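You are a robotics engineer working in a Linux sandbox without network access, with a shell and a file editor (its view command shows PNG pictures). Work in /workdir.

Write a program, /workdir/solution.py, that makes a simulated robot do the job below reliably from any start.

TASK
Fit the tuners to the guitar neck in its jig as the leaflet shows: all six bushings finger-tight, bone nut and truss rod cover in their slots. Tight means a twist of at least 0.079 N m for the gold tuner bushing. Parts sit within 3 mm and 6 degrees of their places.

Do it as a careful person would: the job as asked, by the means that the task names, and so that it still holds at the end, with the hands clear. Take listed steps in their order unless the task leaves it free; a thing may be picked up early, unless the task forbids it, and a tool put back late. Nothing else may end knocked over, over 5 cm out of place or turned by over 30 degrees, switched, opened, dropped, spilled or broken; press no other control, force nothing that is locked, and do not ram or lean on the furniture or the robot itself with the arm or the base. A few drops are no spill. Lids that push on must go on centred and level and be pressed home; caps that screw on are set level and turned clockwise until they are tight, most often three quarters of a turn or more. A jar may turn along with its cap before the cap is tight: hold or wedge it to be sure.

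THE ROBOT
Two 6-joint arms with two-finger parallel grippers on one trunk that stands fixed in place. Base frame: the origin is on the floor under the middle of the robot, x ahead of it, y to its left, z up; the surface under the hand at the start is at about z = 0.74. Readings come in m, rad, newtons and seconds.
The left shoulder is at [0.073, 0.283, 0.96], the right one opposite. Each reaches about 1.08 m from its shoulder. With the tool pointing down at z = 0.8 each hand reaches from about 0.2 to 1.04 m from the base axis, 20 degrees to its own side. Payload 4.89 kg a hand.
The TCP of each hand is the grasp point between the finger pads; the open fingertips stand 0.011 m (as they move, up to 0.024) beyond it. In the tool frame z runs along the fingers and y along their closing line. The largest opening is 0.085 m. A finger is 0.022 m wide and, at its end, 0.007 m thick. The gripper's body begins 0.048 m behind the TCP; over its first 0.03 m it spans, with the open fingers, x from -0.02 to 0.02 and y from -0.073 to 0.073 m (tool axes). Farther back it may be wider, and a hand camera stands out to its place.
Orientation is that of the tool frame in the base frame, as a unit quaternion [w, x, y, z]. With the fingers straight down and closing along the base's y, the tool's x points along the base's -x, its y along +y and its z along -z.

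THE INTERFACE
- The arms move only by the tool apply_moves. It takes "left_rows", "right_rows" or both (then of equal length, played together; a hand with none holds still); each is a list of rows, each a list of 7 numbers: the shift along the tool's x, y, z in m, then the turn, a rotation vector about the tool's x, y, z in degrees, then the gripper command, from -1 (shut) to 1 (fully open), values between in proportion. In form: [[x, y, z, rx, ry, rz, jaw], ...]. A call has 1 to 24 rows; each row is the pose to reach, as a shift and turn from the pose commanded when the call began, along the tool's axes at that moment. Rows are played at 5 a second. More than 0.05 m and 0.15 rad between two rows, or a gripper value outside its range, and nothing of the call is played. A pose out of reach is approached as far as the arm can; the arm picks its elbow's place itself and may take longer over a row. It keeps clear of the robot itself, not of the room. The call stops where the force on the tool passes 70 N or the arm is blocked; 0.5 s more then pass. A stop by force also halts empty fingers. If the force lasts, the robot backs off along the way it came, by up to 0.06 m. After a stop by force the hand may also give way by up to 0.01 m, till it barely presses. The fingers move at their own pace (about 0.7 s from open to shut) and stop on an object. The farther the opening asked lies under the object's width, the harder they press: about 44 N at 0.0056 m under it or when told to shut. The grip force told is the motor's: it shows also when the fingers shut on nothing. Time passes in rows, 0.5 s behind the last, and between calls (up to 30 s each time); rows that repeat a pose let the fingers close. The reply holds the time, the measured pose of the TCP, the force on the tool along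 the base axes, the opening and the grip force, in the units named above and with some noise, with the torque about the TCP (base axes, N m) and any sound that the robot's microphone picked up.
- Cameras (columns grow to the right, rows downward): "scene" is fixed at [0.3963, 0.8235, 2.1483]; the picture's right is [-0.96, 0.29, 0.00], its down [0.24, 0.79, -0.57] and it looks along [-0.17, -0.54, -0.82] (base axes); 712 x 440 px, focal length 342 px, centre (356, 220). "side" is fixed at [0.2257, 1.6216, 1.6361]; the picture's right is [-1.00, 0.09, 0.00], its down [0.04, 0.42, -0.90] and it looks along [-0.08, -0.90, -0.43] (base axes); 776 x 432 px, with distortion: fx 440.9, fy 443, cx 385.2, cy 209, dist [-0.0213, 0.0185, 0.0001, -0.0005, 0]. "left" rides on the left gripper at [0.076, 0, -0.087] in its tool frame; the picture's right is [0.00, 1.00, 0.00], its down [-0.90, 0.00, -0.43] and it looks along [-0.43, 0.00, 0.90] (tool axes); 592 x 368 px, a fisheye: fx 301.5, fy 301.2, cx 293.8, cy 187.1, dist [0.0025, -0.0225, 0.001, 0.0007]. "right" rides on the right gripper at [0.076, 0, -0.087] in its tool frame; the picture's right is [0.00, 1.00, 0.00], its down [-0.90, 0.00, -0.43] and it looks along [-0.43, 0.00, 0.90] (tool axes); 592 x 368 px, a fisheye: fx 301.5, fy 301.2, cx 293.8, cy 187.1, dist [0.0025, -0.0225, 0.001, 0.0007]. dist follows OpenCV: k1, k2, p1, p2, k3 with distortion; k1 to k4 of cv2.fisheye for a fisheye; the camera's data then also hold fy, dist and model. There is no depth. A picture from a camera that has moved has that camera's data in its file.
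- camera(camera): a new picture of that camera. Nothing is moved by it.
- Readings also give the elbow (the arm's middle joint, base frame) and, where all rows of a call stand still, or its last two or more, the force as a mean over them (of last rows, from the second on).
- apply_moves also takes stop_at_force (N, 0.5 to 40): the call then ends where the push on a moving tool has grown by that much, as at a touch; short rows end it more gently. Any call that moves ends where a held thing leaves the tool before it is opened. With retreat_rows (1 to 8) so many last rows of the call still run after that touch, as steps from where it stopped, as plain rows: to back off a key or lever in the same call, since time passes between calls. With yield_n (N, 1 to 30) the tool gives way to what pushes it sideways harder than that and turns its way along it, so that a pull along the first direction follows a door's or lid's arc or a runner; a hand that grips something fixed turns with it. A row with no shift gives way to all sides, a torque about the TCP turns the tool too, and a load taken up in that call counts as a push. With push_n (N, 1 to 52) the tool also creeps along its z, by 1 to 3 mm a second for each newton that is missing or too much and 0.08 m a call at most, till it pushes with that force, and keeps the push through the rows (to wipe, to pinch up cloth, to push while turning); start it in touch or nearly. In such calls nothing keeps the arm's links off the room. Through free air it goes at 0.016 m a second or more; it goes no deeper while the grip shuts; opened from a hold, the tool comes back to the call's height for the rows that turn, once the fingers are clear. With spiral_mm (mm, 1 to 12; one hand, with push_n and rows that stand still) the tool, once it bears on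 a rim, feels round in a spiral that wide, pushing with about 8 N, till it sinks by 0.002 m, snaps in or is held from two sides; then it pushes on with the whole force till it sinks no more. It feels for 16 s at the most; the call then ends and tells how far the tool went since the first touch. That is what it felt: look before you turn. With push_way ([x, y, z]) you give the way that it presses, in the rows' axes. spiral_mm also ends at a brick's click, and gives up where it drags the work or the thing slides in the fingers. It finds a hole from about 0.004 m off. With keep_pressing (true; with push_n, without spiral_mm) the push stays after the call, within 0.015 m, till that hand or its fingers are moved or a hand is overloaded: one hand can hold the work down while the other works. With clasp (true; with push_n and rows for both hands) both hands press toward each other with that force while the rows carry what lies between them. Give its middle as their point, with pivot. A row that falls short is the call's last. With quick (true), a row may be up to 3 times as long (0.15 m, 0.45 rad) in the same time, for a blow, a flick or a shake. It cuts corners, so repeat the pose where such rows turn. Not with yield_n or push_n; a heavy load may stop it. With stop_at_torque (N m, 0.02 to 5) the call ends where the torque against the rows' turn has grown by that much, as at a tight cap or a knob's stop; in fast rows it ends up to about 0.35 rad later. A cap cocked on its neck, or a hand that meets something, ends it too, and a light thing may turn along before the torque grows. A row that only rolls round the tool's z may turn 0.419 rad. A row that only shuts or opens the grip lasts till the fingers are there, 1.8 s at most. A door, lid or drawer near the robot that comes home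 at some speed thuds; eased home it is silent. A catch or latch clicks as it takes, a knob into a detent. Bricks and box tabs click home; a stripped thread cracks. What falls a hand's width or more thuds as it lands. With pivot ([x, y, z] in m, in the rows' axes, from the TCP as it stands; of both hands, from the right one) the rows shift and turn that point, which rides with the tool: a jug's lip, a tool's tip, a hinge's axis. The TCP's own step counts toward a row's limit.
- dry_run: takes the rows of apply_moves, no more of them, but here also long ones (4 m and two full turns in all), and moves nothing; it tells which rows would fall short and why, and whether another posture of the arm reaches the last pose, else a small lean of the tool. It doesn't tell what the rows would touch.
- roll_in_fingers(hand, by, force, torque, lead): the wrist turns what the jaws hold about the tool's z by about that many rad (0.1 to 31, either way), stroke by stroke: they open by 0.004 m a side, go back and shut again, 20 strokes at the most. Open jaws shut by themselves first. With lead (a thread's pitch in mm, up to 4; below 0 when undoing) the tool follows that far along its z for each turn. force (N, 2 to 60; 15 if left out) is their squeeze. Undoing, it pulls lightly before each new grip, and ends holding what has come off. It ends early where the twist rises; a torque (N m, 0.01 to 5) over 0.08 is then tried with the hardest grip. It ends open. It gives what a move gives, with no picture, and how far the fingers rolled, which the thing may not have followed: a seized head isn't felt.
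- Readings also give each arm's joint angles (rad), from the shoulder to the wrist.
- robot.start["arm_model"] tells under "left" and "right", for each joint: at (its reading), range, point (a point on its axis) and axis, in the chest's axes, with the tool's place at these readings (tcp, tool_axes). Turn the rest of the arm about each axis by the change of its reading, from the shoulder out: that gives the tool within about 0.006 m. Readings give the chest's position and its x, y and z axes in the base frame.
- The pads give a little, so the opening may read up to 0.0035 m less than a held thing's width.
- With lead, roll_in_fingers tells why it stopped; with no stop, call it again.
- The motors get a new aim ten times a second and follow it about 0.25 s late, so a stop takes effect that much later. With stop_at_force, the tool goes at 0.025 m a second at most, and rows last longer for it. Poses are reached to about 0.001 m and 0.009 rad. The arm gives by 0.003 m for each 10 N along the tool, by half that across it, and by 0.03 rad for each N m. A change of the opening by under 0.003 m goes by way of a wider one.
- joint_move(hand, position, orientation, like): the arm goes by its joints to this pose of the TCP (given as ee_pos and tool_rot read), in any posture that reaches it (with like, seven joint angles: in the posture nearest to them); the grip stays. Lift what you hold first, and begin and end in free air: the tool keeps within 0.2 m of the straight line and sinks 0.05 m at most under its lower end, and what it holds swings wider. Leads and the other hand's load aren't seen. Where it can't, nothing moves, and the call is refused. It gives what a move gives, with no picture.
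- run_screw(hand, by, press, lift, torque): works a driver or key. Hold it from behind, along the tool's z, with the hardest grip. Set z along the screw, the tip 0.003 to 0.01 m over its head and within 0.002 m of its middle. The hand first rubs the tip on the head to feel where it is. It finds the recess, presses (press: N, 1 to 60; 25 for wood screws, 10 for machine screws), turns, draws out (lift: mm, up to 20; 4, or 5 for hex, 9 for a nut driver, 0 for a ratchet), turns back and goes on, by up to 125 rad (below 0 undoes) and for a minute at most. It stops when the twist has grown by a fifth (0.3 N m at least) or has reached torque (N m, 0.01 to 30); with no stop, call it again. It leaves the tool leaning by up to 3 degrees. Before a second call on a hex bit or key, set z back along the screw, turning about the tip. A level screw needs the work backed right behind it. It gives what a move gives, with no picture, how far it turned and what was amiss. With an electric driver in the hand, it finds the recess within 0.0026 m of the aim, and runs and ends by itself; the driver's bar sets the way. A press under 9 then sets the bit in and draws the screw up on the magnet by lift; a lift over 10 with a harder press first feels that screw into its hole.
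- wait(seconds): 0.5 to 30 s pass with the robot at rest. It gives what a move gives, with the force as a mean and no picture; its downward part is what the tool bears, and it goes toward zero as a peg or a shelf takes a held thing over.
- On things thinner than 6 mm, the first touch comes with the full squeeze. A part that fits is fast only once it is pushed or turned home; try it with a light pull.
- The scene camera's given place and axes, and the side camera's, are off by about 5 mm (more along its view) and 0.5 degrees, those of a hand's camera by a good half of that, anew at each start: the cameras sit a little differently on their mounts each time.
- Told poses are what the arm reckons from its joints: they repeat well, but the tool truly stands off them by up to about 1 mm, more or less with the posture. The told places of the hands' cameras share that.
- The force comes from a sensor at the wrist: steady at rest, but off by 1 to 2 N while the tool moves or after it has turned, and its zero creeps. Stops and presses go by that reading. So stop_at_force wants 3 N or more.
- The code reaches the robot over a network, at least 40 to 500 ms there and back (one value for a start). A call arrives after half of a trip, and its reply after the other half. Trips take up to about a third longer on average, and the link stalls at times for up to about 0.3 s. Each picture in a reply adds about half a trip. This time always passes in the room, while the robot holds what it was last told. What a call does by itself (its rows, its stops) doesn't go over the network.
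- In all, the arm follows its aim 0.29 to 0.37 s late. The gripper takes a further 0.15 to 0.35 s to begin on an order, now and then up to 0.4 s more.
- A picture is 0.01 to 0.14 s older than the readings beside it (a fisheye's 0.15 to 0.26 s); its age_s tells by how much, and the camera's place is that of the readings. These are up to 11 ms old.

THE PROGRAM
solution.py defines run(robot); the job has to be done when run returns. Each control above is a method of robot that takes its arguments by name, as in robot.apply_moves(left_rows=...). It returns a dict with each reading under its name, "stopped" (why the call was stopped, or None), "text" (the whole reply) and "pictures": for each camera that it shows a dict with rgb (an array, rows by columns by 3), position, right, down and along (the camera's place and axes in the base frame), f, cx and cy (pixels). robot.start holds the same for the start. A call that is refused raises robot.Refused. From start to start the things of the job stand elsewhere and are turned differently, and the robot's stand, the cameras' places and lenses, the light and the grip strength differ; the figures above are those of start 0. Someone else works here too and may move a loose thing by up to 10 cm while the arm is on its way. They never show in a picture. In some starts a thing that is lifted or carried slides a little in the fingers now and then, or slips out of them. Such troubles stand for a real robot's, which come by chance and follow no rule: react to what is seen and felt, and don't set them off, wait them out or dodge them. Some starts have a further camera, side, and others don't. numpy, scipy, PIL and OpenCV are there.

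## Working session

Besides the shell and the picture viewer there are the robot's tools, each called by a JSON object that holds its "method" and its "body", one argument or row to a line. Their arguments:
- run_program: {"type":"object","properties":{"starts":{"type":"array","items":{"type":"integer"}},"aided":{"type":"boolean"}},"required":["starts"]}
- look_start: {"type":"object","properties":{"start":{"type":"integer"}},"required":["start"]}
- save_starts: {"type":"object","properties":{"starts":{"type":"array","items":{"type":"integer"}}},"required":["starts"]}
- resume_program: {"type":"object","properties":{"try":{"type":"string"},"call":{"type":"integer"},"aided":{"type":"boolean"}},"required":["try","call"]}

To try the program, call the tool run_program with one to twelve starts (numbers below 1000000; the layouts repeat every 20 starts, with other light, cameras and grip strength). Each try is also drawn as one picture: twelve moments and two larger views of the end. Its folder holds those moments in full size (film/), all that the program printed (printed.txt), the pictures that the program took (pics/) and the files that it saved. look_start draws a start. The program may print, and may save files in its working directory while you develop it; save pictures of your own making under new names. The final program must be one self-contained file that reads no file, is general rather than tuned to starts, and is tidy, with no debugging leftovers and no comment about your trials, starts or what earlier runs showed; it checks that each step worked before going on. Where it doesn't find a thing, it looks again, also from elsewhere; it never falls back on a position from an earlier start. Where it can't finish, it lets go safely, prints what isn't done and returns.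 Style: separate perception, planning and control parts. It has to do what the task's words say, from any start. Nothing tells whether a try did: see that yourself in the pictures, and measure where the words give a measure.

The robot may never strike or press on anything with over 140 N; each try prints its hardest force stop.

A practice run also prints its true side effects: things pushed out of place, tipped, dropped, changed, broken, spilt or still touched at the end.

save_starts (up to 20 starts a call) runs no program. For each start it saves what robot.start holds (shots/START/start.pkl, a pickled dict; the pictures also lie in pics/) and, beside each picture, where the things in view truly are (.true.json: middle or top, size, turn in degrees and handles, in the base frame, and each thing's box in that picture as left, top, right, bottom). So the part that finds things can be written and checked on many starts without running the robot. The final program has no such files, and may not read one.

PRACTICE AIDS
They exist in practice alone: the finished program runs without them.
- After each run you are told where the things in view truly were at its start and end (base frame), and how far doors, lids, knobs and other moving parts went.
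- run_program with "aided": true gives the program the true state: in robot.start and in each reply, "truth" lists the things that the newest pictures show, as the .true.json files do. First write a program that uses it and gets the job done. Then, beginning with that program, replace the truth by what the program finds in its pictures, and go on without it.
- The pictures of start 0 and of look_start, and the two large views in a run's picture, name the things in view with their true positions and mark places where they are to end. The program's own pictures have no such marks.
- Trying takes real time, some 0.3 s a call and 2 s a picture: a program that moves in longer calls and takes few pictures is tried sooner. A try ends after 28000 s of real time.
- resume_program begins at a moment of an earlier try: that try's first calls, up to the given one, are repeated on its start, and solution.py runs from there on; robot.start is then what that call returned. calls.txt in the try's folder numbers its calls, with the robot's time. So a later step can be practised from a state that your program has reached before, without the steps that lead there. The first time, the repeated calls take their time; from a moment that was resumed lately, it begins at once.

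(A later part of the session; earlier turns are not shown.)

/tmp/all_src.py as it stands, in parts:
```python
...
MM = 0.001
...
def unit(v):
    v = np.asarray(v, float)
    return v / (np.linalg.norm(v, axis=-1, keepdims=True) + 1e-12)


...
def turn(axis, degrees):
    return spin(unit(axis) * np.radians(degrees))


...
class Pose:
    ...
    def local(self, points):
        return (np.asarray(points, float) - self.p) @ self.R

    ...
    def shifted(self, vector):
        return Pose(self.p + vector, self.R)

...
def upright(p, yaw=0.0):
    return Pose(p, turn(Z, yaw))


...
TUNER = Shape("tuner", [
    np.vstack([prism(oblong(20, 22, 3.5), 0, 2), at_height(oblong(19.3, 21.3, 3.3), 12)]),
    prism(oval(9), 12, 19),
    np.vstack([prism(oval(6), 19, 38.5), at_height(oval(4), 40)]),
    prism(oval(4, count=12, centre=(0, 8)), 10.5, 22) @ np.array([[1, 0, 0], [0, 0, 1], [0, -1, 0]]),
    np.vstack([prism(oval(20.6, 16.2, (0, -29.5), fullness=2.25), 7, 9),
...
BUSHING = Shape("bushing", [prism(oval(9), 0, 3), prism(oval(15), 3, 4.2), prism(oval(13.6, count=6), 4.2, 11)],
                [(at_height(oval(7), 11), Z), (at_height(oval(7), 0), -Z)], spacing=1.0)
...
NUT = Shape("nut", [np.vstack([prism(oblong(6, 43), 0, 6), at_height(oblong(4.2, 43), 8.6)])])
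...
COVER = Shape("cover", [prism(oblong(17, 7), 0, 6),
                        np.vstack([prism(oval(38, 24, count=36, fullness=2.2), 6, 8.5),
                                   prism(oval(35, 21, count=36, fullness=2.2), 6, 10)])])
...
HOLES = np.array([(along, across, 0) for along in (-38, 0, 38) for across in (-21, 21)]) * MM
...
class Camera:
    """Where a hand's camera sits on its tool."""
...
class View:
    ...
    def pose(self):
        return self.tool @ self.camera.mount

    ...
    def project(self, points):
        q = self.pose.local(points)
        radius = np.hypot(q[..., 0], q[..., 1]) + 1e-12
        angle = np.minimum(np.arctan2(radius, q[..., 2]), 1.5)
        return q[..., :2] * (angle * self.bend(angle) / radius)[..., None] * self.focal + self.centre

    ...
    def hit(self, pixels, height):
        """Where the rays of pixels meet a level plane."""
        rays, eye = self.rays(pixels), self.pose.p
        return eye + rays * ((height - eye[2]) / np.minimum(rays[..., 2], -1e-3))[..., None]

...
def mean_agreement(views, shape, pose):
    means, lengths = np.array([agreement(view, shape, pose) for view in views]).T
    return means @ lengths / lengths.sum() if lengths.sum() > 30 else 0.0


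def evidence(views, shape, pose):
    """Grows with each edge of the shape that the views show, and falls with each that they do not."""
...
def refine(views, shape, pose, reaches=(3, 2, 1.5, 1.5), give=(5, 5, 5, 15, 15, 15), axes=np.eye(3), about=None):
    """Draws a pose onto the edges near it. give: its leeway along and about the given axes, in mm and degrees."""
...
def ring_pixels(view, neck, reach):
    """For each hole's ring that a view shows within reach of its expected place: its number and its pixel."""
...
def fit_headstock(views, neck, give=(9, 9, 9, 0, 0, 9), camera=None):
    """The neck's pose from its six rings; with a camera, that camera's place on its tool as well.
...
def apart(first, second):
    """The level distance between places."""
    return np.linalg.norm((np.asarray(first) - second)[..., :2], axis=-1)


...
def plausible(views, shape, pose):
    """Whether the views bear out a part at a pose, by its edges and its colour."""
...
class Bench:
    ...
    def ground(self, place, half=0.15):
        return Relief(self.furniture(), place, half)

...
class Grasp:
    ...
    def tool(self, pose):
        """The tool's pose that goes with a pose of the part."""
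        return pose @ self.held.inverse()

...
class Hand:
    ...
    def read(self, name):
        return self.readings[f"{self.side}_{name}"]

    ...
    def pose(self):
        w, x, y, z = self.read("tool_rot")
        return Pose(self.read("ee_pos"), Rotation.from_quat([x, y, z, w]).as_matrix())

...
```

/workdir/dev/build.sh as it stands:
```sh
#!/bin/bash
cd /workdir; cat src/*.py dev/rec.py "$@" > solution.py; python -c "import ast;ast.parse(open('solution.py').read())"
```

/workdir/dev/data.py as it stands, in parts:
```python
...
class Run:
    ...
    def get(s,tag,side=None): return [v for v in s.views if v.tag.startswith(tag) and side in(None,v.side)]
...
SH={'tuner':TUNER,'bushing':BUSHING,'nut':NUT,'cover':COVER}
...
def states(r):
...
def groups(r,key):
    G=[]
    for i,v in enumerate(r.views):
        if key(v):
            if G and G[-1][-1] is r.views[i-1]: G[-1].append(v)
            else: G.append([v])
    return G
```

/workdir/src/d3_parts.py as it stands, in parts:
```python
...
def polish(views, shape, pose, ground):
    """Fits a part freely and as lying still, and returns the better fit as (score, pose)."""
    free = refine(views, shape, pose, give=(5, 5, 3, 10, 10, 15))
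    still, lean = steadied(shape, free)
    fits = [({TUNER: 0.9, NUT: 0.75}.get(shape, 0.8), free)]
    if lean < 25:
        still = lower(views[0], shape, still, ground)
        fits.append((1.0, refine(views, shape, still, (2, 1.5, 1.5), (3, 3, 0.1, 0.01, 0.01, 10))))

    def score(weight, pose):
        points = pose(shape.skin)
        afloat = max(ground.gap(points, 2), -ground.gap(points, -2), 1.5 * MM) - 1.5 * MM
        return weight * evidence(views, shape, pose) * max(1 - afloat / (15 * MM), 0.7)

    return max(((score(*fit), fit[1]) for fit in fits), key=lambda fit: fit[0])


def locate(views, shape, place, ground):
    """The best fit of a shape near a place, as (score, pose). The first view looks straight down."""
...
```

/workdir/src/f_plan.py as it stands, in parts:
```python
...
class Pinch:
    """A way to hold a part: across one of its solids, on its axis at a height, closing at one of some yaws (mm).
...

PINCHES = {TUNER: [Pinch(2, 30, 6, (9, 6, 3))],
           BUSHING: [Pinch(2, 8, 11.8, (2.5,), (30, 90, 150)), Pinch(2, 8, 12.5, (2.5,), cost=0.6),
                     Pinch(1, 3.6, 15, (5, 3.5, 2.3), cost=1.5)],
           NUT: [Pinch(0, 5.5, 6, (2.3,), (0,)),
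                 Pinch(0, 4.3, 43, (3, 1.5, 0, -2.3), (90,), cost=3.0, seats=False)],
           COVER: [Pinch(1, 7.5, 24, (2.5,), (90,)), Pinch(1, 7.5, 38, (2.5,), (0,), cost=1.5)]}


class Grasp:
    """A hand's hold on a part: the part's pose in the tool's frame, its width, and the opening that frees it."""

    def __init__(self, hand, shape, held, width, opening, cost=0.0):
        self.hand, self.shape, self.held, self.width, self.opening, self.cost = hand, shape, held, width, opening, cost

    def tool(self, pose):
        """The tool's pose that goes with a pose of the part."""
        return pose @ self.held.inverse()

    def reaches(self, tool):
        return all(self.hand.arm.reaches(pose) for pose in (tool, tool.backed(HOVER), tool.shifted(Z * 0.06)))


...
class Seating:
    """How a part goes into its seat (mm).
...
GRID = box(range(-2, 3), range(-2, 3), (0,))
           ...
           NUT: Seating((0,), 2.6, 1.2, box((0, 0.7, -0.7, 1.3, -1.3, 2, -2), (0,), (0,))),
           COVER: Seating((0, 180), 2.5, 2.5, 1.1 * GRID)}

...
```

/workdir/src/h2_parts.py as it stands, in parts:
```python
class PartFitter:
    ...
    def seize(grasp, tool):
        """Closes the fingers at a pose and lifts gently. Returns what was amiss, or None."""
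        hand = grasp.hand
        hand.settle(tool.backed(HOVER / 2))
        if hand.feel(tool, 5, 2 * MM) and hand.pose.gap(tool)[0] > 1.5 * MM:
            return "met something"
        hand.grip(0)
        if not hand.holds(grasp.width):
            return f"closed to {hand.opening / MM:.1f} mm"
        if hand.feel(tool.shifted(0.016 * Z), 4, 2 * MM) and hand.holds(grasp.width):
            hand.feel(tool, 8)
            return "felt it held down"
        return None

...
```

```bash
cd /workdir && f=runs/023_start36/trace.txt; awk '$1>=545 && $1<=720' $f | grep -v "plausible\|< locate\|fit_slab\|camera" | cut -c1-200 | head -110
```

```text
  545.0 #329       . apply_moves left 2  p [0.6884 0.092  0.7871] F [-0.3, -0.4, 0.0] o 0.0061 
  547.7 #330       . apply_moves left 10 {'stop_at_force': 4} p [0.6879 0.0915 0.804 ] F [0.1, 0.1, -1.1] o 0.0061 
  547.7 #330     > insert Grasp(left tuner held [-0.1779  0.     45.3902] z[ 0.01 -0.   -1.  ] w6.0 o18.0 c-0.10)
  550.7 #331       . apply_moves left 11  p [0.6791 0.0315 0.8451] F [-1.2, -0.2, -2.8] o 0.0058 
  550.7 #331       > feel_in Grasp(left tuner held [-0.1779  0.     45.3902] z[ 0.01 -0.   -1.  ] w6.0 o18.0 c-0.10), P([0.6792 0.0318 0.8148] yaw -1.4 tilt 179.7)
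  552.0 #332         . apply_moves left 3  p [0.6793 0.0313 0.8327] F [-1.3, -0.2, -2.4] o 0.0058 
  555.4 #333         . apply_moves left 18 {'stop_at_force': 4} p [0.6794 0.0315 0.8201] F [-0.1, -0.1, 1.0] o 0.0058 stopped in row 14 (left hand): the force on the tool changed by as much as was ask
  557.0 #334         . apply_moves left 4  p [0.6789 0.0315 0.8325] F [0.1, 0.1, -1.1] o 0.0058 
  558.1 #335         . apply_moves left 2  p [0.6797 0.0309 0.8324] F [-0.3, 0.0, -0.6] o 0.0058 
  559.2 #336         . apply_moves left 2  p [0.6793 0.0303 0.8334] F [-0.1, 0.0, -0.9] o 0.0058 
  560.3 #337         . apply_moves left 2  p [0.6793 0.0303 0.8333] F [0.0, 0.1, -0.8] o 0.0058 
  563.6 #338         . apply_moves left 18 {'stop_at_force': 4} p [0.6793 0.0303 0.8209] F [0.3, 0.0, 1.2] o 0.0058 stopped in row 13 (left hand): the force on the tool changed by as much as was asked
  565.1 #339         . apply_moves left 4  p [0.6788 0.0302 0.8321] F [0.3, 0.3, -0.4] o 0.0058 
  566.2 #340         . apply_moves left 2  p [0.6802 0.0322 0.8328] F [0.4, -0.3, -0.4] o 0.0058 
  569.6 #341         . apply_moves left 18 {'stop_at_force': 4} p [0.6806 0.0321 0.8202] F [-0.3, 0.2, 1.7] o 0.0058 stopped in row 14 (left hand): the force on the tool changed by as much as was aske
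  571.2 #342         . apply_moves left 4  p [0.6804 0.0319 0.8325] F [-0.3, 0.2, -0.7] o 0.0058 
  572.3 #343         . apply_moves left 2  p [0.6774 0.0316 0.8333] F [0.1, 0.1, -0.3] o 0.0058 
  573.4 #344         . apply_moves left 2  p [0.6774 0.0317 0.8332] F [0.0, -0.1, -0.3] o 0.0058 
  574.5 #345         . apply_moves left 2  p [0.6782 0.0327 0.8322] F [-0.1, 0.0, 0.1] o 0.0058 
  578.0 #346         . apply_moves left 18 {'stop_at_force': 4} p [0.6782 0.032  0.8196] F [-0.4, 1.1, 0.9] o 0.0058 stopped in row 14 (left hand): the force on the tool changed by as much as was aske
  579.5 #347         . apply_moves left 4  p [0.6782 0.0319 0.8327] F [0.0, 0.5, -0.9] o 0.0058 
  580.6 #348         . apply_moves left 2  p [0.6795 0.0323 0.8327] F [0.0, 0.1, -0.6] o 0.0058 
  581.7 #349         . apply_moves left 2  p [0.6789 0.0334 0.8326] F [-0.3, 0.1, 0.1] o 0.0058 
  585.2 #350         . apply_moves left 18 {'stop_at_force': 4} p [0.6795 0.0331 0.8203] F [-0.1, 0.2, 0.7] o 0.0058 stopped in row 14 (left hand): the force on the tool changed by as much as was aske
  586.7 #351         . apply_moves left 4  p [0.6793 0.0334 0.8325] F [0.2, -0.1, -1.4] o 0.0058 
  587.8 #352         . apply_moves left 2  p [0.68   0.0306 0.8324] F [0.1, 0.1, -0.6] o 0.0058 
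  588.9 #353         . apply_moves left 2  p [0.6811 0.0301 0.8336] F [-0.3, 0.2, -0.7] o 0.0058 
  590.0 #354         . apply_moves left 2  p [0.6799 0.0309 0.8321] F [0.0, 0.0, -0.7] o 0.0058 
  593.4 #355         . apply_moves left 18 {'stop_at_force': 4} p [0.6807 0.0308 0.8207] F [0.3, 0.2, 1.0] o 0.0058 stopped in row 14 (left hand): the force on the tool changed by as much as was asked
  594.9 #356         . apply_moves left 4  p [0.6804 0.0308 0.8327] F [-0.1, -0.1, -0.5] o 0.0058 
  596.0 #357         . apply_moves left 2  p [0.6774 0.03   0.8323] F [0.2, 0.5, -0.3] o 0.0058 
  597.1 #358         . apply_moves left 2  p [0.6773 0.0298 0.8333] F [0.4, 0.4, -0.4] o 0.0058 
  598.2 #359         . apply_moves left 2  p [0.6778 0.0308 0.8333] F [0.1, -0.1, -0.6] o 0.0058 
  601.3 #360         . apply_moves left 18 {'stop_at_force': 4} p [0.6787 0.0305 0.8206] F [0.2, 0.0, 0.9] o 0.0058 stopped in row 12 (left hand): the force on the tool changed by as much as was asked
  602.8 #361         . apply_moves left 4  p [0.6785 0.0306 0.8326] F [0.2, 0.4, -0.4] o 0.0058 
  603.9 #362         . apply_moves left 2  p [0.6802 0.0331 0.8324] F [-0.3, 0.0, -0.5] o 0.0058 
  607.3 #363         . apply_moves left 18 {'stop_at_force': 4} p [0.6807 0.0329 0.8203] F [-0.3, -0.1, 1.2] o 0.0058 stopped in row 14 (left hand): the force on the tool changed by as much as was ask
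  608.8 #364         . apply_moves left 4  p [0.6802 0.0331 0.8325] F [0.7, 0.0, -0.7] o 0.0058 
  610.0 #365         . apply_moves left 2  p [0.6781 0.0332 0.8325] F [0.6, 0.5, -0.6] o 0.0058 
  613.4 #366         . apply_moves left 18 {'stop_at_force': 4} p [0.6773 0.0331 0.8205] F [-0.2, -0.5, 0.9] o 0.0058 stopped in row 14 (left hand): the force on the tool changed by as much as was ask
  614.9 #367         . apply_moves left 4  p [0.6774 0.0332 0.8324] F [-0.5, 0.1, -0.5] o 0.0058 
  616.0 #368         . apply_moves left 2  p [0.6796 0.0292 0.8331] F [-0.4, 0.6, 0.4] o 0.0058 
  619.1 #369         . apply_moves left 18 {'stop_at_force': 4} p [0.6795 0.0285 0.8206] F [0.4, -0.4, 1.0] o 0.0058 stopped in row 12 (left hand): the force on the tool changed by as much as was aske
  620.6 #370         . apply_moves left 4  p [0.6795 0.0286 0.8331] F [-0.2, -0.4, -0.8] o 0.0058 
  621.7 #371         . apply_moves left 2  p [0.6813 0.0325 0.8331] F [-0.1, -0.3, -0.3] o 0.0058 
  622.8 #372         . apply_moves left 2  p [0.6812 0.0323 0.833 ] F [0.1, -0.5, -0.7] o 0.0058 
  623.9 #373         . apply_moves left 2  p [0.6823 0.0316 0.833 ] F [0.1, -0.8, -0.5] o 0.0058 
  627.1 #374         . apply_moves left 18 {'stop_at_force': 4} p [0.6819 0.031  0.8207] F [0.1, 0.4, 0.6] o 0.0058 stopped in row 13 (left hand): the force on the tool changed by as much as was asked
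  628.6 #375         . apply_moves left 4  p [0.682  0.0313 0.8323] F [-0.1, 0.6, -0.8] o 0.0058 
  629.7 #376         . apply_moves left 2  p [0.6764 0.032  0.8329] F [0.8, 0.3, -0.4] o 0.0058 
  633.2 #377         . apply_moves left 18 {'stop_at_force': 4} p [0.6776 0.032  0.8195] F [0.1, 0.1, 0.8] o 0.0058 stopped in row 14 (left hand): the force on the tool changed by as much as was asked
  634.7 #378         . apply_moves left 4  p [0.6765 0.0324 0.8323] F [-0.7, -0.1, -0.9] o 0.0058 
  635.8 #379         . apply_moves left 2  p [0.6788 0.0346 0.8333] F [-0.6, 0.0, -0.5] o 0.0058 
  636.9 #380         . apply_moves left 2  p [0.6788 0.0346 0.8332] F [-0.9, -0.3, -0.5] o 0.0058 
  638.0 #381         . apply_moves left 2  p [0.6788 0.0346 0.8333] F [-0.7, -0.5, -0.7] o 0.0058 
  641.3 #382         . apply_moves left 18 {'stop_at_force': 4} p [0.6792 0.0343 0.8206] F [0.5, 0.1, 1.3] o 0.0058 stopped in row 13 (left hand): the force on the tool changed by as much as was asked
  641.3 #382       < feel_in  = False cpu 0.2
  641.3 #382     ! insert the tuner does not go into its seat
  641.3 #382   ! fetch the tuner does not go into its seat
  641.3 #382   CHECKPOINT 382 {'tuner': (5, 0), 'bushing': (0, 0), 'nut': (0, 0), 'cover': (0, 0)}
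  641.3 #382   > recover Grasp(left tuner held [-0.1779  0.     45.3902] z[ 0.01 -0.   -1.  ] w6.0 o18.0 c-0.10)
  642.8 #383     . apply_moves left 4  p [0.679  0.034  0.8405] F [0.4, 0.3, -0.8] o 0.0058 
  642.8 #383     > set_down Grasp(left tuner held [-0.1779  0.     45.3902] z[ 0.01 -0.   -1.  ] w6.0 o18.0 c-0.10), P([0.7029 0.2149 0.7955] yaw -116.9 tilt 179.7)
  646.5 #384       . apply_moves left 15  p [0.7028 0.2145 0.8163] F [-0.2, 0.1, -0.1] o 0.0058 
  650.2 #385       . apply_moves left 15 {'stop_at_force': 4.0} p [0.7035 0.2145 0.797 ] F [-0.4, 0.0, 3.1] o 0.0058 
  650.2 #385       > let_go 0.0180
  652.1 #386         . apply_moves left 2  p [0.7034 0.2146 0.7949] F [0.2, -0.2, -0.1] o 0.0179 
  653.9 #387         . apply_moves left 5  p [0.7029 0.2145 0.8305] F [-0.2, 0.3, -0.6] o 0.0179 
  653.9 #387   CHECKPOINT 387 {'tuner': (5, 0), 'bushing': (0, 0), 'nut': (0, 0), 'cover': (0, 0)}
  653.9 #387   > fetch tuner
  653.9 #387     > find tuner
  656.6 #388       . apply_moves left 10 {'quick': True} p [0.6901 0.2063 0.8621] F [3.0, 0.6, 1.7] o 0.0179 
  658.7 #389       . apply_moves left 2  p [0.6901 0.2063 0.8621] F [3.4, 0.5, 1.6] o 0.0851 
  660.9 #391       . apply_moves left 6 {'quick': True} p [0.7415 0.1925 0.8444] F [0.8, 0.5, 0.7] o 0.0851 
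  663.0 #393       . apply_moves left 6 {'quick': True} p [0.6971 0.2126 0.8621] F [-0.5, 0.0, -2.5] o 0.0851 
  663.0 #394       > study [V, V, V], [0.6905 0.2122 0.7715]
  663.0 #394          Lead(tuner P([0.7051 0.215  0.7501] yaw -72.6 tilt 0.0) s1.00 tuner)
  663.0 #394     < find  = Lead(tuner P([0.7051 0.215  0.7501] yaw -72.6 tilt 0.0) s1.00 tuner) cpu 0.8
  663.0 #394       middle [0.6924 0.2111 0.7701] TRUTH ['tuner [0.693 0.211 0.77 ] yaw -73.0 tilt 0']
  663.0 #394     < plan_handling _, [left, right], Lead(tuner P([0.7051 0.215  0.7501] yaw -72.6 tilt 0.0) s1.00 tuner), [] = [Grasp(left tuner held [-0.0001  0.     45.3907] z[ 0.  0. -1.] w6.0 o18.0
  663.0 #394     > measure_jig left
  666.9 #395       . apply_moves left 11 {'quick': True} p [ 0.6991 -0.0239  0.8479] F [3.8, 0.8, 2.2] o 0.0851 
  669.0 #397       . apply_moves left 6 {'quick': True} p [ 0.7445 -0.0391  0.8465] F [1.5, 0.4, 1.3] o 0.0851 
  671.0 #399       . apply_moves left 6 {'quick': True} p [ 0.7172 -0.0037  0.8484] F [0.4, 0.4, -1.8] o 0.0851 
  671.0 #400       jig P([ 0.7    -0.006   0.7732] yaw 90.0 tilt 0.0)
  671.0 #400     > pick Grasp(left tuner held [-0.0001  0.     45.3907] z[ 0.  0. -1.] w6.0 o18.0 c-0.20), Lead(tuner P([0.7051 0.215  0.7501] yaw -72.6 tilt 0.0) s1.00 tuner)
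  674.2 #401       . apply_moves left 9 {'quick': True} p [0.7051 0.2148 0.83  ] F [0.5, 0.3, 0.2] o 0.0179 
  675.7 #403       . apply_moves left 3  p [0.7051 0.2149 0.8127] F [0.3, 0.3, 0.4] o 0.0179 
  678.4 #404       . apply_moves left 10 {'stop_at_force': 5} p [0.7051 0.215  0.7958] F [-0.1, 0.1, 0.1] o 0.0179 
  679.9 #405       . apply_moves left 2  p [0.7051 0.215  0.7958] F [-0.2, 0.0, 0.2] o 0.0061 
  682.4 #406       . apply_moves left 9 {'stop_at_force': 4} p [0.7051 0.2148 0.812 ] F [-0.1, 0.2, -1.1] o 0.0061 
  682.4 #406     > insert Grasp(left tuner held [-0.0001  0.     45.3907] z[ 0.  0. -1.] w6.0 o18.0 c-0.20)
  685.7 #407       . apply_moves left 13  p [0.6785 0.032  0.8445] F [0.9, 0.4, -0.2] o 0.0061 
  685.7 #407       > feel_in Grasp(left tuner held [-0.0001  0.     45.3907] z[ 0.  0. -1.] w6.0 o18.0 c-0.20), P([0.679  0.032  0.8146] yaw -15.9 tilt 180.0)
  687.0 #408         . apply_moves left 3  p [0.6785 0.0318 0.8329] F [0.7, 0.5, 0.4] o 0.0061 
  691.1 #409         . apply_moves left 18 {'stop_at_force': 4} p [0.6792 0.0316 0.815 ] F [0.1, -0.1, 0.2] o 0.0061 stopped in row 18 (left hand): the force on the tool changed by as much as was aske
  691.1 #409       < feel_in  = True cpu 0.0
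  691.1 #409       > let_go 0.0140
  692.6 #410         . apply_moves left 2  p [0.6792 0.0316 0.815 ] F [-0.3, -0.1, 0.1] o 0.0141 
  694.4 #411         . apply_moves left 5  p [0.6789 0.0319 0.85  ] F [-0.2, -0.5, -1.0] o 0.0141 
  694.4 #411       > inspect tuner, [5], left
  696.5 #412         . apply_moves left 7 {'quick': True} p [0.6649 0.0142 0.8639] F [2.8, 0.1, 1.2] o 0.0141 
  698.4 #413         . apply_moves left 2  p [0.6649 0.0142 0.8639] F [2.6, 0.4, 0.9] o 0.0851 
  701.1 #415         . apply_moves left 9 {'quick': True} p [0.683  0.0348 0.8632] F [-0.8, -0.4, -2.9] o 0.0851 
  701.1 #416         > measure_jig left, [V, V]
  701.1 #416           jig P([ 0.7002 -0.0061  0.7732] yaw 90.0 tilt 0.0)
  701.1 #416       < inspect  = [P([0.6794 0.0316 0.7696] yaw -89.7 tilt 0.2)] cpu 0.1
  701.1 #416         off 5 [ 0.1379 -0.3278  0.339 ] deg 0.3 tilt 0.2 seat [0.6659 0.0319 0.7892] TRUTH ['tuner [0.666 0.032 0.789] yaw -90.0 tilt 0']
  701.1 #416   CHECKPOINT 416 {'tuner': (6, 0), 'bushing': (0, 0), 'nut': (0, 0), 'cover': (0, 0)}
  701.1 #416   > advance 
```

```bash
cd /workdir && for f in runs/023_start*; do echo $f; grep -A12 "> inspect nut" $f/trace.txt | grep " off " | cut -c1-220; done; grep -B3 -A22 "> fetch nut" runs/023_start24/trace.txt | grep -v "plausible\|< locate\|fit_slab\|camera" | cut -c1-220 | head -40;  grep -A12 "> insert Grasp(left nut" runs/023_start24/trace.txt | cut -c1-200
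```

```text
runs/023_start20
 1142.6 #517         off 0 [-1.274   0.1183  0.8188] deg 1.0 tilt 0.4 seat [ 0.8012 -0.1068  0.8049] TRUTH ['slotted bone nut [ 0.8   -0.107  0.805] yaw -90.0 tilt 0']
 1161.3 #526       off 0 [-1.3579  0.3194  1.2658] deg 0.8 tilt 0.5 seat [ 0.8013 -0.1071  0.8043] TRUTH ['slotted bone nut [ 0.8   -0.107  0.805] yaw -90.0 tilt 0']
runs/023_start21
runs/023_start24
 1204.4 #577         off 0 [ 1.4778  0.1959 -0.0883] deg 0.5 tilt 0.3 seat [ 0.7    -0.0065  0.8051] TRUTH ['slotted bone nut [ 0.702 -0.007  0.805] yaw -90.0 tilt 0']
 1222.8 #586       off 0 [ 1.2672  0.1742 -0.0026] deg 0.3 tilt 0.3 seat [ 0.7004 -0.0065  0.8046] TRUTH ['slotted bone nut [ 0.702 -0.007  0.805] yaw -90.0 tilt 0']
runs/023_start26
 1153.5 #593         off 0 [-0.1006  0.8192  0.1974] deg 0.3 tilt 0.3 seat [ 0.7003 -0.0072  0.8056] TRUTH ['slotted bone nut [ 0.7   -0.006  0.805] yaw -90.0 tilt 0']
 1170.0 #602       off 0 [-0.1231  0.8721  0.1877] deg 0.3 tilt 0.3 seat [ 0.7002 -0.0069  0.806 ] TRUTH ['slotted bone nut [ 0.7   -0.006  0.805] yaw -90.0 tilt 0']
runs/023_start28
 1080.8 #525         off 0 [-0.4459  0.0467  0.3762] deg 0.5 tilt 0.5 seat [ 0.7504 -0.2069  0.8049] TRUTH ['slotted bone nut [ 0.75  -0.206  0.805] yaw -90.0 tilt 0']
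 1097.6 #534       off 0 [-0.6908  0.1744  0.9189] deg 0.4 tilt 0.4 seat [ 0.7506 -0.207   0.8043] TRUTH ['slotted bone nut [ 0.75  -0.207  0.805] yaw -90.0 tilt 0']
runs/023_start29
 1368.1 #597         off 0 [ 0.4595  0.0447 -0.5659] deg 0.2 tilt 0.1 seat [ 0.6495 -0.1565  0.8054] TRUTH ['slotted bone nut [ 0.65  -0.156  0.805] yaw -90.0 tilt 0']
 1387.7 #606       off 0 [ 0.6181  0.0178 -0.6431] deg 0.4 tilt 0.2 seat [ 0.6497 -0.1564  0.8055] TRUTH ['slotted bone nut [ 0.65  -0.156  0.805] yaw -90.0 tilt 0']
 1559.7 #694     off 0 [ 0.7669  0.0632 -0.4032] deg 0.6 tilt 0.1 seat [ 0.6494 -0.1564  0.8052] TRUTH ['slotted bone nut [ 0.65  -0.156  0.805] yaw -90.0 tilt 0']
runs/023_start30
runs/023_start31
 1148.7 #547         off 0 [ 0.0678  0.3923 -0.2825] deg 0.9 tilt 0.5 seat [ 0.7001 -0.0567  0.8061] TRUTH ['slotted bone nut [ 0.7   -0.056  0.805] yaw -89.0 tilt 0']
 1166.2 #556       off 0 [-0.0558  0.4117 -0.246 ] deg 1.0 tilt 0.6 seat [ 0.7003 -0.0567  0.8059] TRUTH ['slotted bone nut [ 0.7   -0.056  0.805] yaw -89.0 tilt 0']
runs/023_start32
 1085.3 #484         off 0 [-1.1116  0.6106  1.6686] deg 0.6 tilt 0.4 seat [ 0.8006 -0.1562  0.8037] TRUTH ['slotted bone nut [ 0.8   -0.156  0.805] yaw -90.0 tilt 0']
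 1103.4 #493       off 0 [-1.3089  0.6378  1.7112] deg 0.6 tilt 0.4 seat [ 0.8006 -0.1561  0.8036] TRUTH ['slotted bone nut [ 0.8   -0.156  0.805] yaw -90.0 tilt 0']
runs/023_start34
 1062.8 #524         off 0 [-0.1291 -0.3296 -0.4822] deg 0.6 tilt 0.5 seat [ 0.8005 -0.1563  0.8063] TRUTH ['slotted bone nut [ 0.8   -0.156  0.805] yaw -90.0 tilt 0']
 1079.6 #533       off 0 [-0.0781 -0.4659 -0.8336] deg 0.5 tilt 0.4 seat [ 0.8005 -0.1563  0.8063] TRUTH ['slotted bone nut [ 0.8   -0.156  0.805] yaw -90.0 tilt 0']
runs/023_start36
 1404.7 #743         off 0 [ 0.3674  0.2214 -0.2041] deg 0.5 tilt 0.4 seat [ 0.6999 -0.1066  0.8053] TRUTH ['slotted bone nut [ 0.7   -0.107  0.805] yaw -90.0 tilt 0']
 1421.7 #752       off 0 [ 0.008   0.37   -0.1132] deg 0.5 tilt 0.3 seat [ 0.7001 -0.1064  0.8054] TRUTH ['slotted bone nut [ 0.7   -0.106  0.805] yaw -90.0 tilt 0']
 1521.1 #810     off 0 [ 0.5748  0.3224 -0.0543] deg 0.5 tilt 0.4 seat [ 0.6995 -0.1066  0.8049] TRUTH ['slotted bone nut [ 0.7   -0.106  0.805] yaw -90.0 tilt 0']
runs/023_start39
 1190.6 #609         off 0 [-0.1599  0.9496  0.3892] deg 0.3 tilt 0.3 seat [ 0.7005 -0.0565  0.8051] TRUTH ['slotted bone nut [ 0.7   -0.056  0.805] yaw -90.0 tilt 0']
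 1207.5 #618       off 0 [-0.4148  1.2204  0.7114] deg 0.4 tilt 0.2 seat [ 0.7007 -0.0569  0.8045] TRUTH ['slotted bone nut [ 0.7   -0.056  0.805] yaw -90.0 tilt 0']
 1149.4 #547         off 5 [0.2857 0.3388 0.4082] deg 13.5 tilt 1.1 seat [0.6792 0.1313 0.803 ] TRUTH ['gold tuner bushing [0.68  0.132 0.804] yaw 104.0 tilt 0']
 1149.4 #547   CHECKPOINT 547 {'tuner': (6, 0), 'bushing': (6, 5), 'nut': (0, 0), 'cover': (0, 0)}
 1149.4 #547   CHECKPOINT 547 {'tuner': (6, 0), 'bushing': (6, 6), 'nut': (0, 0), 'cover': (0, 0)}
 1149.4 #547   > fetch nut
 1149.4 #547     > find nut
 1152.5 #548       . apply_moves left 9 {'quick': True} p [0.5172 0.3083 0.8327] F [0.1, 1.1, 0.6] o 0.0853 
 1154.9 #550       . apply_moves left 6 {'quick': True} p [0.5642 0.3081 0.8329] F [-0.4, 0.3, -0.1] o 0.0853 
 1157.2 #552       . apply_moves left 6 {'quick': True} p [0.5273 0.3292 0.8335] F [-0.1, -1.3, -0.1] o 0.0853 
 1157.2 #553       > study [V, V, V], [0.5136 0.3231 0.7583]
 1157.2 #553          Lead(nut P([0.5137 0.3228 0.754 ] yaw 0.2 tilt 0.0) s0.25 nut)
 1157.2 #553     < find  = Lead(nut P([0.5137 0.3228 0.754 ] yaw 0.2 tilt 0.0) s0.25 nut) cpu 0.4
 1157.2 #553       middle [0.5137 0.3228 0.7583] TRUTH ['slotted bone nut [0.514 0.323 0.758] yaw 0.0 tilt 0']
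 1157.2 #553     < plan_handling _, [left, right], Lead(nut P([0.5137 0.3228 0.754 ] yaw 0.2 tilt 0.0) s0.25 nut), [P([0.8114 0.2971 0.7711] yaw -35.2 tilt 142.0), P([0.8139 0.2937 0.7712] yaw 144.0 tilt 142.3)] = [Grasp
 1157.2 #553     > measure_jig left
 1161.4 #554       . apply_moves left 13 {'quick': True} p [0.6994 0.0783 0.8696] F [-0.8, 1.4, 0.7] o 0.0853 
 1163.7 #556       . apply_moves left 6 {'quick': True} p [0.7458 0.0662 0.8685] F [-0.2, 0.7, -0.1] o 0.0853 
 1166.2 #558       . apply_moves left 6 {'quick': True} p [0.7148 0.0955 0.87  ] F [-0.4, -1.0, 0.2] o 0.0853 
 1179.5 #565     > insert Grasp(left nut held [-0.      0.     27.5907] z[ 0. -0. -1.] w6.0 o18.0 c0.00)
 1184.8 #566       . apply_moves left 22  p [ 0.7006 -0.0056  0.86  ] F [-0.6, 2.0, 0.5] o 0.0060 
 1184.8 #566       > feel_in Grasp(left nut held [-0.      0.     27.5907] z[ 0. -0. -1.] w6.0 o18.0 c0.00), P([ 0.7003 -0.0063  0.8299] yaw -33.8 tilt 180.0)
 1186.3 #567         . apply_moves left 3  p [ 0.7004 -0.0056  0.8478] F [0.1, 1.3, 0.7] o 0.0060 
 1187.5 #568         . apply_moves left 2  p [ 0.7005 -0.0056  0.8479] F [0.1, 1.5, 0.8] o 0.0060 
 1188.8 #569         . apply_moves left 2  p [ 0.7007 -0.0067  0.848 ] F [-0.3, 1.5, 0.3] o 0.0060 
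 1193.2 #570         . apply_moves left 18 {'stop_at_force': 4} p [ 0.7008 -0.0067  0.8306] F [0.0, 0.1, 0.4] o 0.0060 stopped in row 18 (left hand): the force on the tool changed by as much as was as
 1193.2 #570       < feel_in  = True cpu 0.0
 1193.2 #570       > let_go 0.0140
 1194.8 #571         . apply_moves left 2  p [ 0.7008 -0.0067  0.8306] F [-0.1, -0.2, 0.2] o 0.0140 
 1196.7 #572         . apply_moves left 5  p [ 0.7006 -0.0066  0.8657] F [-0.2, -0.1, -0.3] o 0.0140 
 1196.7 #572       > inspect nut, [0], left
 1199.1 #573         . apply_moves left 8 {'quick': True} p [ 0.6979 -0.0205  0.8795] F [0.3, 1.7, 0.8] o 0.0140 
```

```bash
cd /workdir && cat > /tmp/t2.py <<'E'
exec(open('/workdir/dev/data.py').read())
for f in sorted(glob.glob('/workdir/runs/023_start*')):
    r=Run(f)
    if len(r.views)<60: continue
    S=states(r); b=[b for b in S.values() if b.surveyed][0]
    for side in('left','right'):
        V=[v for v in r.views if v.tag.endswith('survey/calibrate') and v.side==side][-7:]
        res=[]
        for give,z in(((9,9,9,0,0,9),None),((9,9,0,0,0,9),0.778)):
            cam=Camera(dict(V[0].d['pic']),V[0].tool)
            for v in V: v.camera=cam
            n=fit_headstock(V,upright([*b.board.p[:2],z or b.board.p[2]],b.board.yaw),give,camera=cam)
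            m=np.concatenate([v.project(n(HOLES)[k])-px for v in V for k,px in ring_pixels(v,n,2*MM)])
            out='z %.4f rms %.2f mount %s'%(n.p[2],np.sqrt(np.mean(m**2)),cam.mount.p/MM)
            if side=='left':
                G=groups(r,lambda v:v.tag.endswith('find') and v.side=='left'); A=[];E=[]
                for g in G:
                    for v in g: v.camera=cam
                    g=g[-3:]; T=[t for t in g[-1].truth if t['name'].endswith('bushing') and t['tilt']==0 and t['centre'][2]<0.77]
                    c=g[1].hit(g[1].project(g[1].pose.p+g[1].tool.R@turn(Y,-8)@Z*0.16),0.755)
                    for t in T:
                        if apart(t['centre'],c)<0.03:
                            p=upright([*t['centre'][:2],0.75 if t['centre'][2]>0.75 else 0.74],t['yaw'])
                            p=max((refine(g,BUSHING,p@upright((0,0,0),y),(4,3,2,1.5),(3,3,0.1,.01,.01,10)) for y in(0,20,40)),key=lambda p:evidence(g,BUSHING,p))
                            A.append(mean_agreement(g,BUSHING,p)); E.append((p.p-t['centre'])[:2]/MM)
                out+=' agree %.3f n%d err %s'%(np.mean(A),len(A),np.mean(E,0))
            res.append(out)
        print(r.start,side,' | '.join(res))
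E
python /tmp/t2.py
```

```text
20 left z 0.7769 rms 0.17 mount [ 74.032  -2.198 -79.528] agree 0.640 n5 err [-0.255 -0.083] | z 0.7780 rms 0.36 mount [ 73.918  -2.144 -80.536] agree 0.668 n5 err [-0.123 -0.08 ]
20 right z 0.7779 rms 0.20 mount [ 77.525   1.461 -83.762] | z 0.7780 rms 0.20 mount [ 77.516   1.456 -83.808]
24 left z 0.7771 rms 0.32 mount [ 74.933   3.798 -84.064] agree 0.633 n6 err [-0.42   0.018] | z 0.7780 rms 0.41 mount [ 74.842   3.713 -84.947] agree 0.662 n6 err [-0.285 -0.01 ]
24 right z 0.7778 rms 0.18 mount [ 78.885   0.659 -89.712] | z 0.7780 rms 0.19 mount [ 78.874   0.644 -89.853]
26 left z 0.7782 rms 0.27 mount [ 75.388  -0.167 -84.991] agree 0.612 n6 err [ 0.139 -0.126] | z 0.7780 rms 0.28 mount [ 75.407  -0.168 -84.812] agree 0.616 n6 err [ 0.106 -0.11 ]
26 right z 0.7774 rms 0.19 mount [ 78.32    1.016 -85.333] | z 0.7780 rms 0.24 mount [ 78.264   0.972 -85.82 ]
28 left z 0.7781 rms 0.19 mount [ 79.153   2.485 -89.918] agree 0.628 n7 err [ 0.223 -0.237] | z 0.7780 rms 0.19 mount [ 79.139   2.482 -89.877] agree 0.628 n7 err [ 0.221 -0.233]
28 right z 0.7774 rms 0.15 mount [ 71.469   2.32  -81.637] | z 0.7780 rms 0.22 mount [ 71.42    2.284 -82.151]
29 left z 0.7779 rms 0.14 mount [ 76.439  -0.546 -86.201] agree 0.661 n5 err [-0.548 -0.057] | z 0.7780 rms 0.15 mount [ 76.442  -0.537 -86.3  ] agree 0.664 n5 err [-0.529 -0.064]
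29 right z 0.7782 rms 0.20 mount [ 74.635  -1.973 -85.292] | z 0.7780 rms 0.21 mount [ 74.627  -1.964 -85.164]
31 left z 0.7783 rms 0.32 mount [ 74.96    0.28  -82.209] agree 0.679 n6 err [ 0.396 -0.039] | z 0.7780 rms 0.33 mount [ 74.922   0.294 -81.989] agree 0.679 n6 err [ 0.354 -0.026]
31 right z 0.7780 rms 0.15 mount [ 76.75    1.357 -86.319] | z 0.7780 rms 0.15 mount [ 76.75    1.36  -86.305]
32 left z 0.7779 rms 0.23 mount [ 75.154   0.106 -82.15 ] agree 0.671 n6 err [0.086 0.715] | z 0.7780 rms 0.23 mount [ 75.151   0.099 -82.208] agree 0.672 n6 err [0.094 0.712]
32 right z 0.7775 rms 0.19 mount [ 77.464   0.459 -84.268] | z 0.7780 rms 0.23 mount [ 77.436   0.425 -84.665]
34 left z 0.7778 rms 0.19 mount [ 77.104   2.64  -88.925] agree 0.635 n6 err [-0.434 -0.054] | z 0.7780 rms 0.19 mount [ 77.142   2.643 -89.06 ] agree 0.636 n6 err [-0.405 -0.055]
34 right z 0.7777 rms 0.22 mount [ 73.014   0.674 -87.057] | z 0.7780 rms 0.23 mount [ 73.039   0.664 -87.279]
36 left z 0.7778 rms 0.12 mount [ 77.391   2.894 -85.587] agree 0.645 n5 err [ 0.013 -0.038] | z 0.7780 rms 0.14 mount [ 77.39    2.899 -85.767] agree 0.648 n5 err [ 0.033 -0.065]
36 right z 0.7782 rms 0.25 mount [ 76.408   2.12  -87.687] | z 0.7780 rms 0.26 mount [ 76.391   2.121 -87.516]
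39 left z 0.7779 rms 0.24 mount [ 76.705   1.974 -84.489] agree 0.610 n5 err [-0.028  0.08 ] | z 0.7780 rms 0.25 mount [ 76.703   1.977 -84.606] agree 0.607 n5 err [-0.008  0.076]
39 right z 0.7786 rms 0.20 mount [ 77.764   2.276 -88.   ] | z 0.7780 rms 0.25 mount [ 77.689   2.225 -87.58 ]
```

```bash
cd /workdir && python - <<'E'
p='src/f_plan.py'; s=open(p).read()
old=s[s.index('PINCHES = {'):s.index('class Grasp:')]
new='''PINCHES = {TUNER: [Pinch(2, 30, 6, (9, 6, 3))],
           BUSHING: [Pinch(2, 8, 11.8, (5, 4, 2.5), (30, 90, 150)), Pinch(2, 8, 12.5, (5, 4, 2.5), cost=0.6),
                     Pinch(1, 3.6, 15, (5, 3.5, 2.3), cost=2.1)],
           NUT: [Pinch(0, 5.5, 6, (2.3,), (0,)),
                 Pinch(0, 4.3, 43, (3, 1.5, 0, -2.3), (90,), cost=3.0, seats=False)],
           COVER: [Pinch(1, 7.5, 24, (3.5, 2.5), (90,)), Pinch(1, 7.5, 38, (3.5, 2.5), (0,), cost=1.5)]}


'''
s=s.replace(old,new)
s=s.replace("COVER: Seating((0, 180), 2.5, 2.5, 1.1 * GRID)}","COVER: Seating((0, 180), 3, 2.2, 1.1 * GRID)}")
open(p,'w').write(s)
p='src/d3_parts.py'; s=open(p).read()
s=s.replace("    fits = [({TUNER: 0.9, NUT: 0.75}.get(shape, 0.8), free)]\n","    fits = [(min({TUNER: 0.9, NUT: 0.75}.get(shape, 0.8), 0.55 + lean / 40), free)]\n")
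open(p,'w').write(s)
p='src/h2_parts.py'; s=open(p).read()
s=s.replace('''            return f"closed to {hand.opening / MM:.1f} mm"
''','''            return f"closed to {hand.opening / MM:.1f} mm"
        grasp.held = grasp.held.shifted(X * hand.pose.local(tool.p)[0])
''')
open(p,'w').write(s)
E
cat > /tmp/t3.py <<'E'
exec(open('/workdir/dev/data.py').read())
rows={}
for f in sorted(glob.glob('/workdir/runs/023_start*')):
    r=Run(f)
    if len(r.views)<60: continue
    S=states(r)
    for g in groups(r,lambda v:v.tag.endswith('/find')):
        g=g[-3:]
        if len(g)<3: continue
        b=S[max(n for n in S if n<=g[0].d['call'])]
        c=g[1].hit(g[1].project(g[1].pose.p+g[1].tool.R@turn(Y,-8)@Z*0.16),0.757)
        T=[t for t in g[-1].truth if t['name'].split()[-1] in SH and apart(t['centre'],c)<0.03]
        if not T: continue
        t=min(T,key=lambda t:apart(t['centre'],c)); sh=SH[t['name'].split()[-1]]
        if sh is BUSHING and t['tilt']==0: continue
        V=sorted(g,key=lambda v:-unit(v.pose.p-c)[2])
        sc,p=locate(V,sh,np.array(t['centre']),b.ground(c))
        e=(p(sh.middle)-t['centre'])/MM
        rows.setdefault((sh.name,t['tilt']//10*10),[]).append((*e,p.tilt-t['tilt'],mean_agreement(V,sh,p),plausible(V,sh,p),r.start))
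for k,v in sorted(rows.items()):
    E=np.array(v,float); print(k,len(v),'mean',E.mean(0)[:6].round(2),'sd',E.std(0)[:5].round(2),'min agree %.2f'%E[:,4].min())
    for e in E:
        if abs(e[3])>2.5 or abs(e[2]-np.median(E[:,2]))>1 or not e[5]: print('     ',e.round(2))
E
python /tmp/t3.py
```

```text
('bushing', 40) 8 mean [-0.43 -0.01  0.05 -1.    0.53  1.  ] sd [0.48 0.3  0.04 0.   0.06] min agree 0.44
('bushing', 90) 4 mean [-0.22  0.03 -0.33 -0.15  0.56  1.  ] sd [0.45 0.23 0.43 1.96 0.04] min agree 0.50
      [ 0.11 -0.18 -0.78 -3.21  0.61  1.   24.  ]
('bushing', 100) 6 mean [-0.17  0.07  0.68  0.67  0.41  1.  ] sd [0.46 0.43 0.03 0.94 0.06] min agree 0.32
('bushing', 180) 1 mean [-0.08 -0.35  0.59 -0.    0.58  1.  ] sd [0. 0. 0. 0. 0.] min agree 0.58
('cover', 0) 14 mean [ 0.16 -0.12  0.6  12.81  0.53  1.  ] sd [ 0.48  0.42  1.29 46.42  0.04] min agree 0.47
      [-0.83  0.08  1.19  5.33  0.61  1.   29.  ]
      [  0.46  -0.3    5.15 180.     0.47   1.    31.  ]
      [ 0.14  0.63  0.08 -6.    0.5   1.   32.  ]
('cover', 10) 1 mean [-0.92  0.25  1.07 -0.87  0.57  1.  ] sd [0. 0. 0. 0. 0.] min agree 0.57
('cover', 30) 1 mean [ 0.24 -0.4   0.22  1.    0.52  1.  ] sd [0. 0. 0. 0. 0.] min agree 0.52
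('nut', 0) 10 mean [ 0.11 -0.    0.34 18.    0.58  1.  ] sd [ 0.41  0.24  0.04 54.    0.03] min agree 0.52
      [ -0.5   -0.02   0.32 180.     0.63   1.    26.  ]
('tuner', 0) 61 mean [-0.15  0.58  0.35  2.87  0.52  0.98] sd [ 2.41  3.1   3.13 15.81  0.05] min agree 0.23
      [-17.6   13.88  -9.53  90.     0.49   1.    26.  ]
      [-0.08 -0.46  1.36  0.44  0.53  1.   28.  ]
      [ 5.37 20.07 22.61 87.44  0.23  0.   39.  ]
('tuner', 20) 1 mean [0.1  0.94 0.47 0.07 0.51 1.  ] sd [0. 0. 0. 0. 0.] min agree 0.51
('tuner', 90) 9 mean [ 0.2   0.09  0.26 -0.    0.49  1.  ] sd [0.6  0.54 0.09 0.   0.03] min agree 0.45
```

```bash
cd /workdir && python - <<'E'
p='src/d3_parts.py'; s=open(p).read()
s=s.replace("    fits = [(min({TUNER: 0.9, NUT: 0.75}.get(shape, 0.8), 0.55 + lean / 40), free)]\n","    fits = [({TUNER: 0.9, NUT: 0.75}.get(shape, 0.8), free)]\n")
open(p,'w').write(s)
E
python /tmp/t3.py | grep -A12 "^('cover', 0\|^('nut\|^('tuner', 0" | head -40
```

```text
('cover', 0) 14 mean [ 0.07 -0.09  0.72  1.23  0.57  1.  ] sd [0.43 0.43 0.6  2.05 0.03] min agree 0.52
      [ 0.3   0.23  1.56  4.28  0.53  1.   26.  ]
      [-0.83  0.08  1.19  5.33  0.61  1.   29.  ]
      [ 0.03  0.19  1.45  3.47  0.59  1.   31.  ]
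      [ 0.49  0.22  1.52  2.75  0.59  1.   31.  ]
      [ 0.4  -0.24  1.21  2.5   0.57  1.   39.  ]
('cover', 10) 1 mean [-0.92  0.25  1.07 -0.87  0.57  1.  ] sd [0. 0. 0. 0. 0.] min agree 0.57
('cover', 30) 1 mean [ 0.24 -0.4   0.22  1.    0.52  1.  ] sd [0. 0. 0. 0. 0.] min agree 0.52
('nut', 0) 10 mean [0.14 0.   0.41 0.33 0.57 1.  ] sd [0.37 0.24 0.22 0.98 0.03] min agree 0.52
      [-0.21  0.01  1.07  3.27  0.54  1.   26.  ]
('tuner', 0) 61 mean [0.04 0.35 0.77 1.78 0.53 0.98] sd [ 0.84  2.58  2.86 11.08  0.05] min agree 0.23
      [-0.49 -0.59  1.56  1.51  0.54  1.   26.  ]
      [-0.03 -0.45  1.67  1.45  0.51  1.   26.  ]
      [ 0.02  0.35  1.43  1.18  0.56  1.   26.  ]
      [ 0.82  0.15  1.2   0.74  0.55  1.   28.  ]
      [-0.08 -0.46  1.36  0.44  0.53  1.   28.  ]
      [-0.6   0.54  1.27  0.56  0.58  1.   31.  ]
      [ 5.37 20.07 22.61 87.44  0.23  0.   39.  ]
('tuner', 20) 1 mean [0.1  0.94 0.47 0.07 0.51 1.  ] sd [0. 0. 0. 0. 0.] min agree 0.51
('tuner', 90) 9 mean [ 0.23  0.09  0.3  -0.31  0.5   1.  ] sd [0.62 0.55 0.34 0.73 0.04] min agree 0.45
```

```bash
cd /workdir && dev/build.sh
```

```text
(no output)
```

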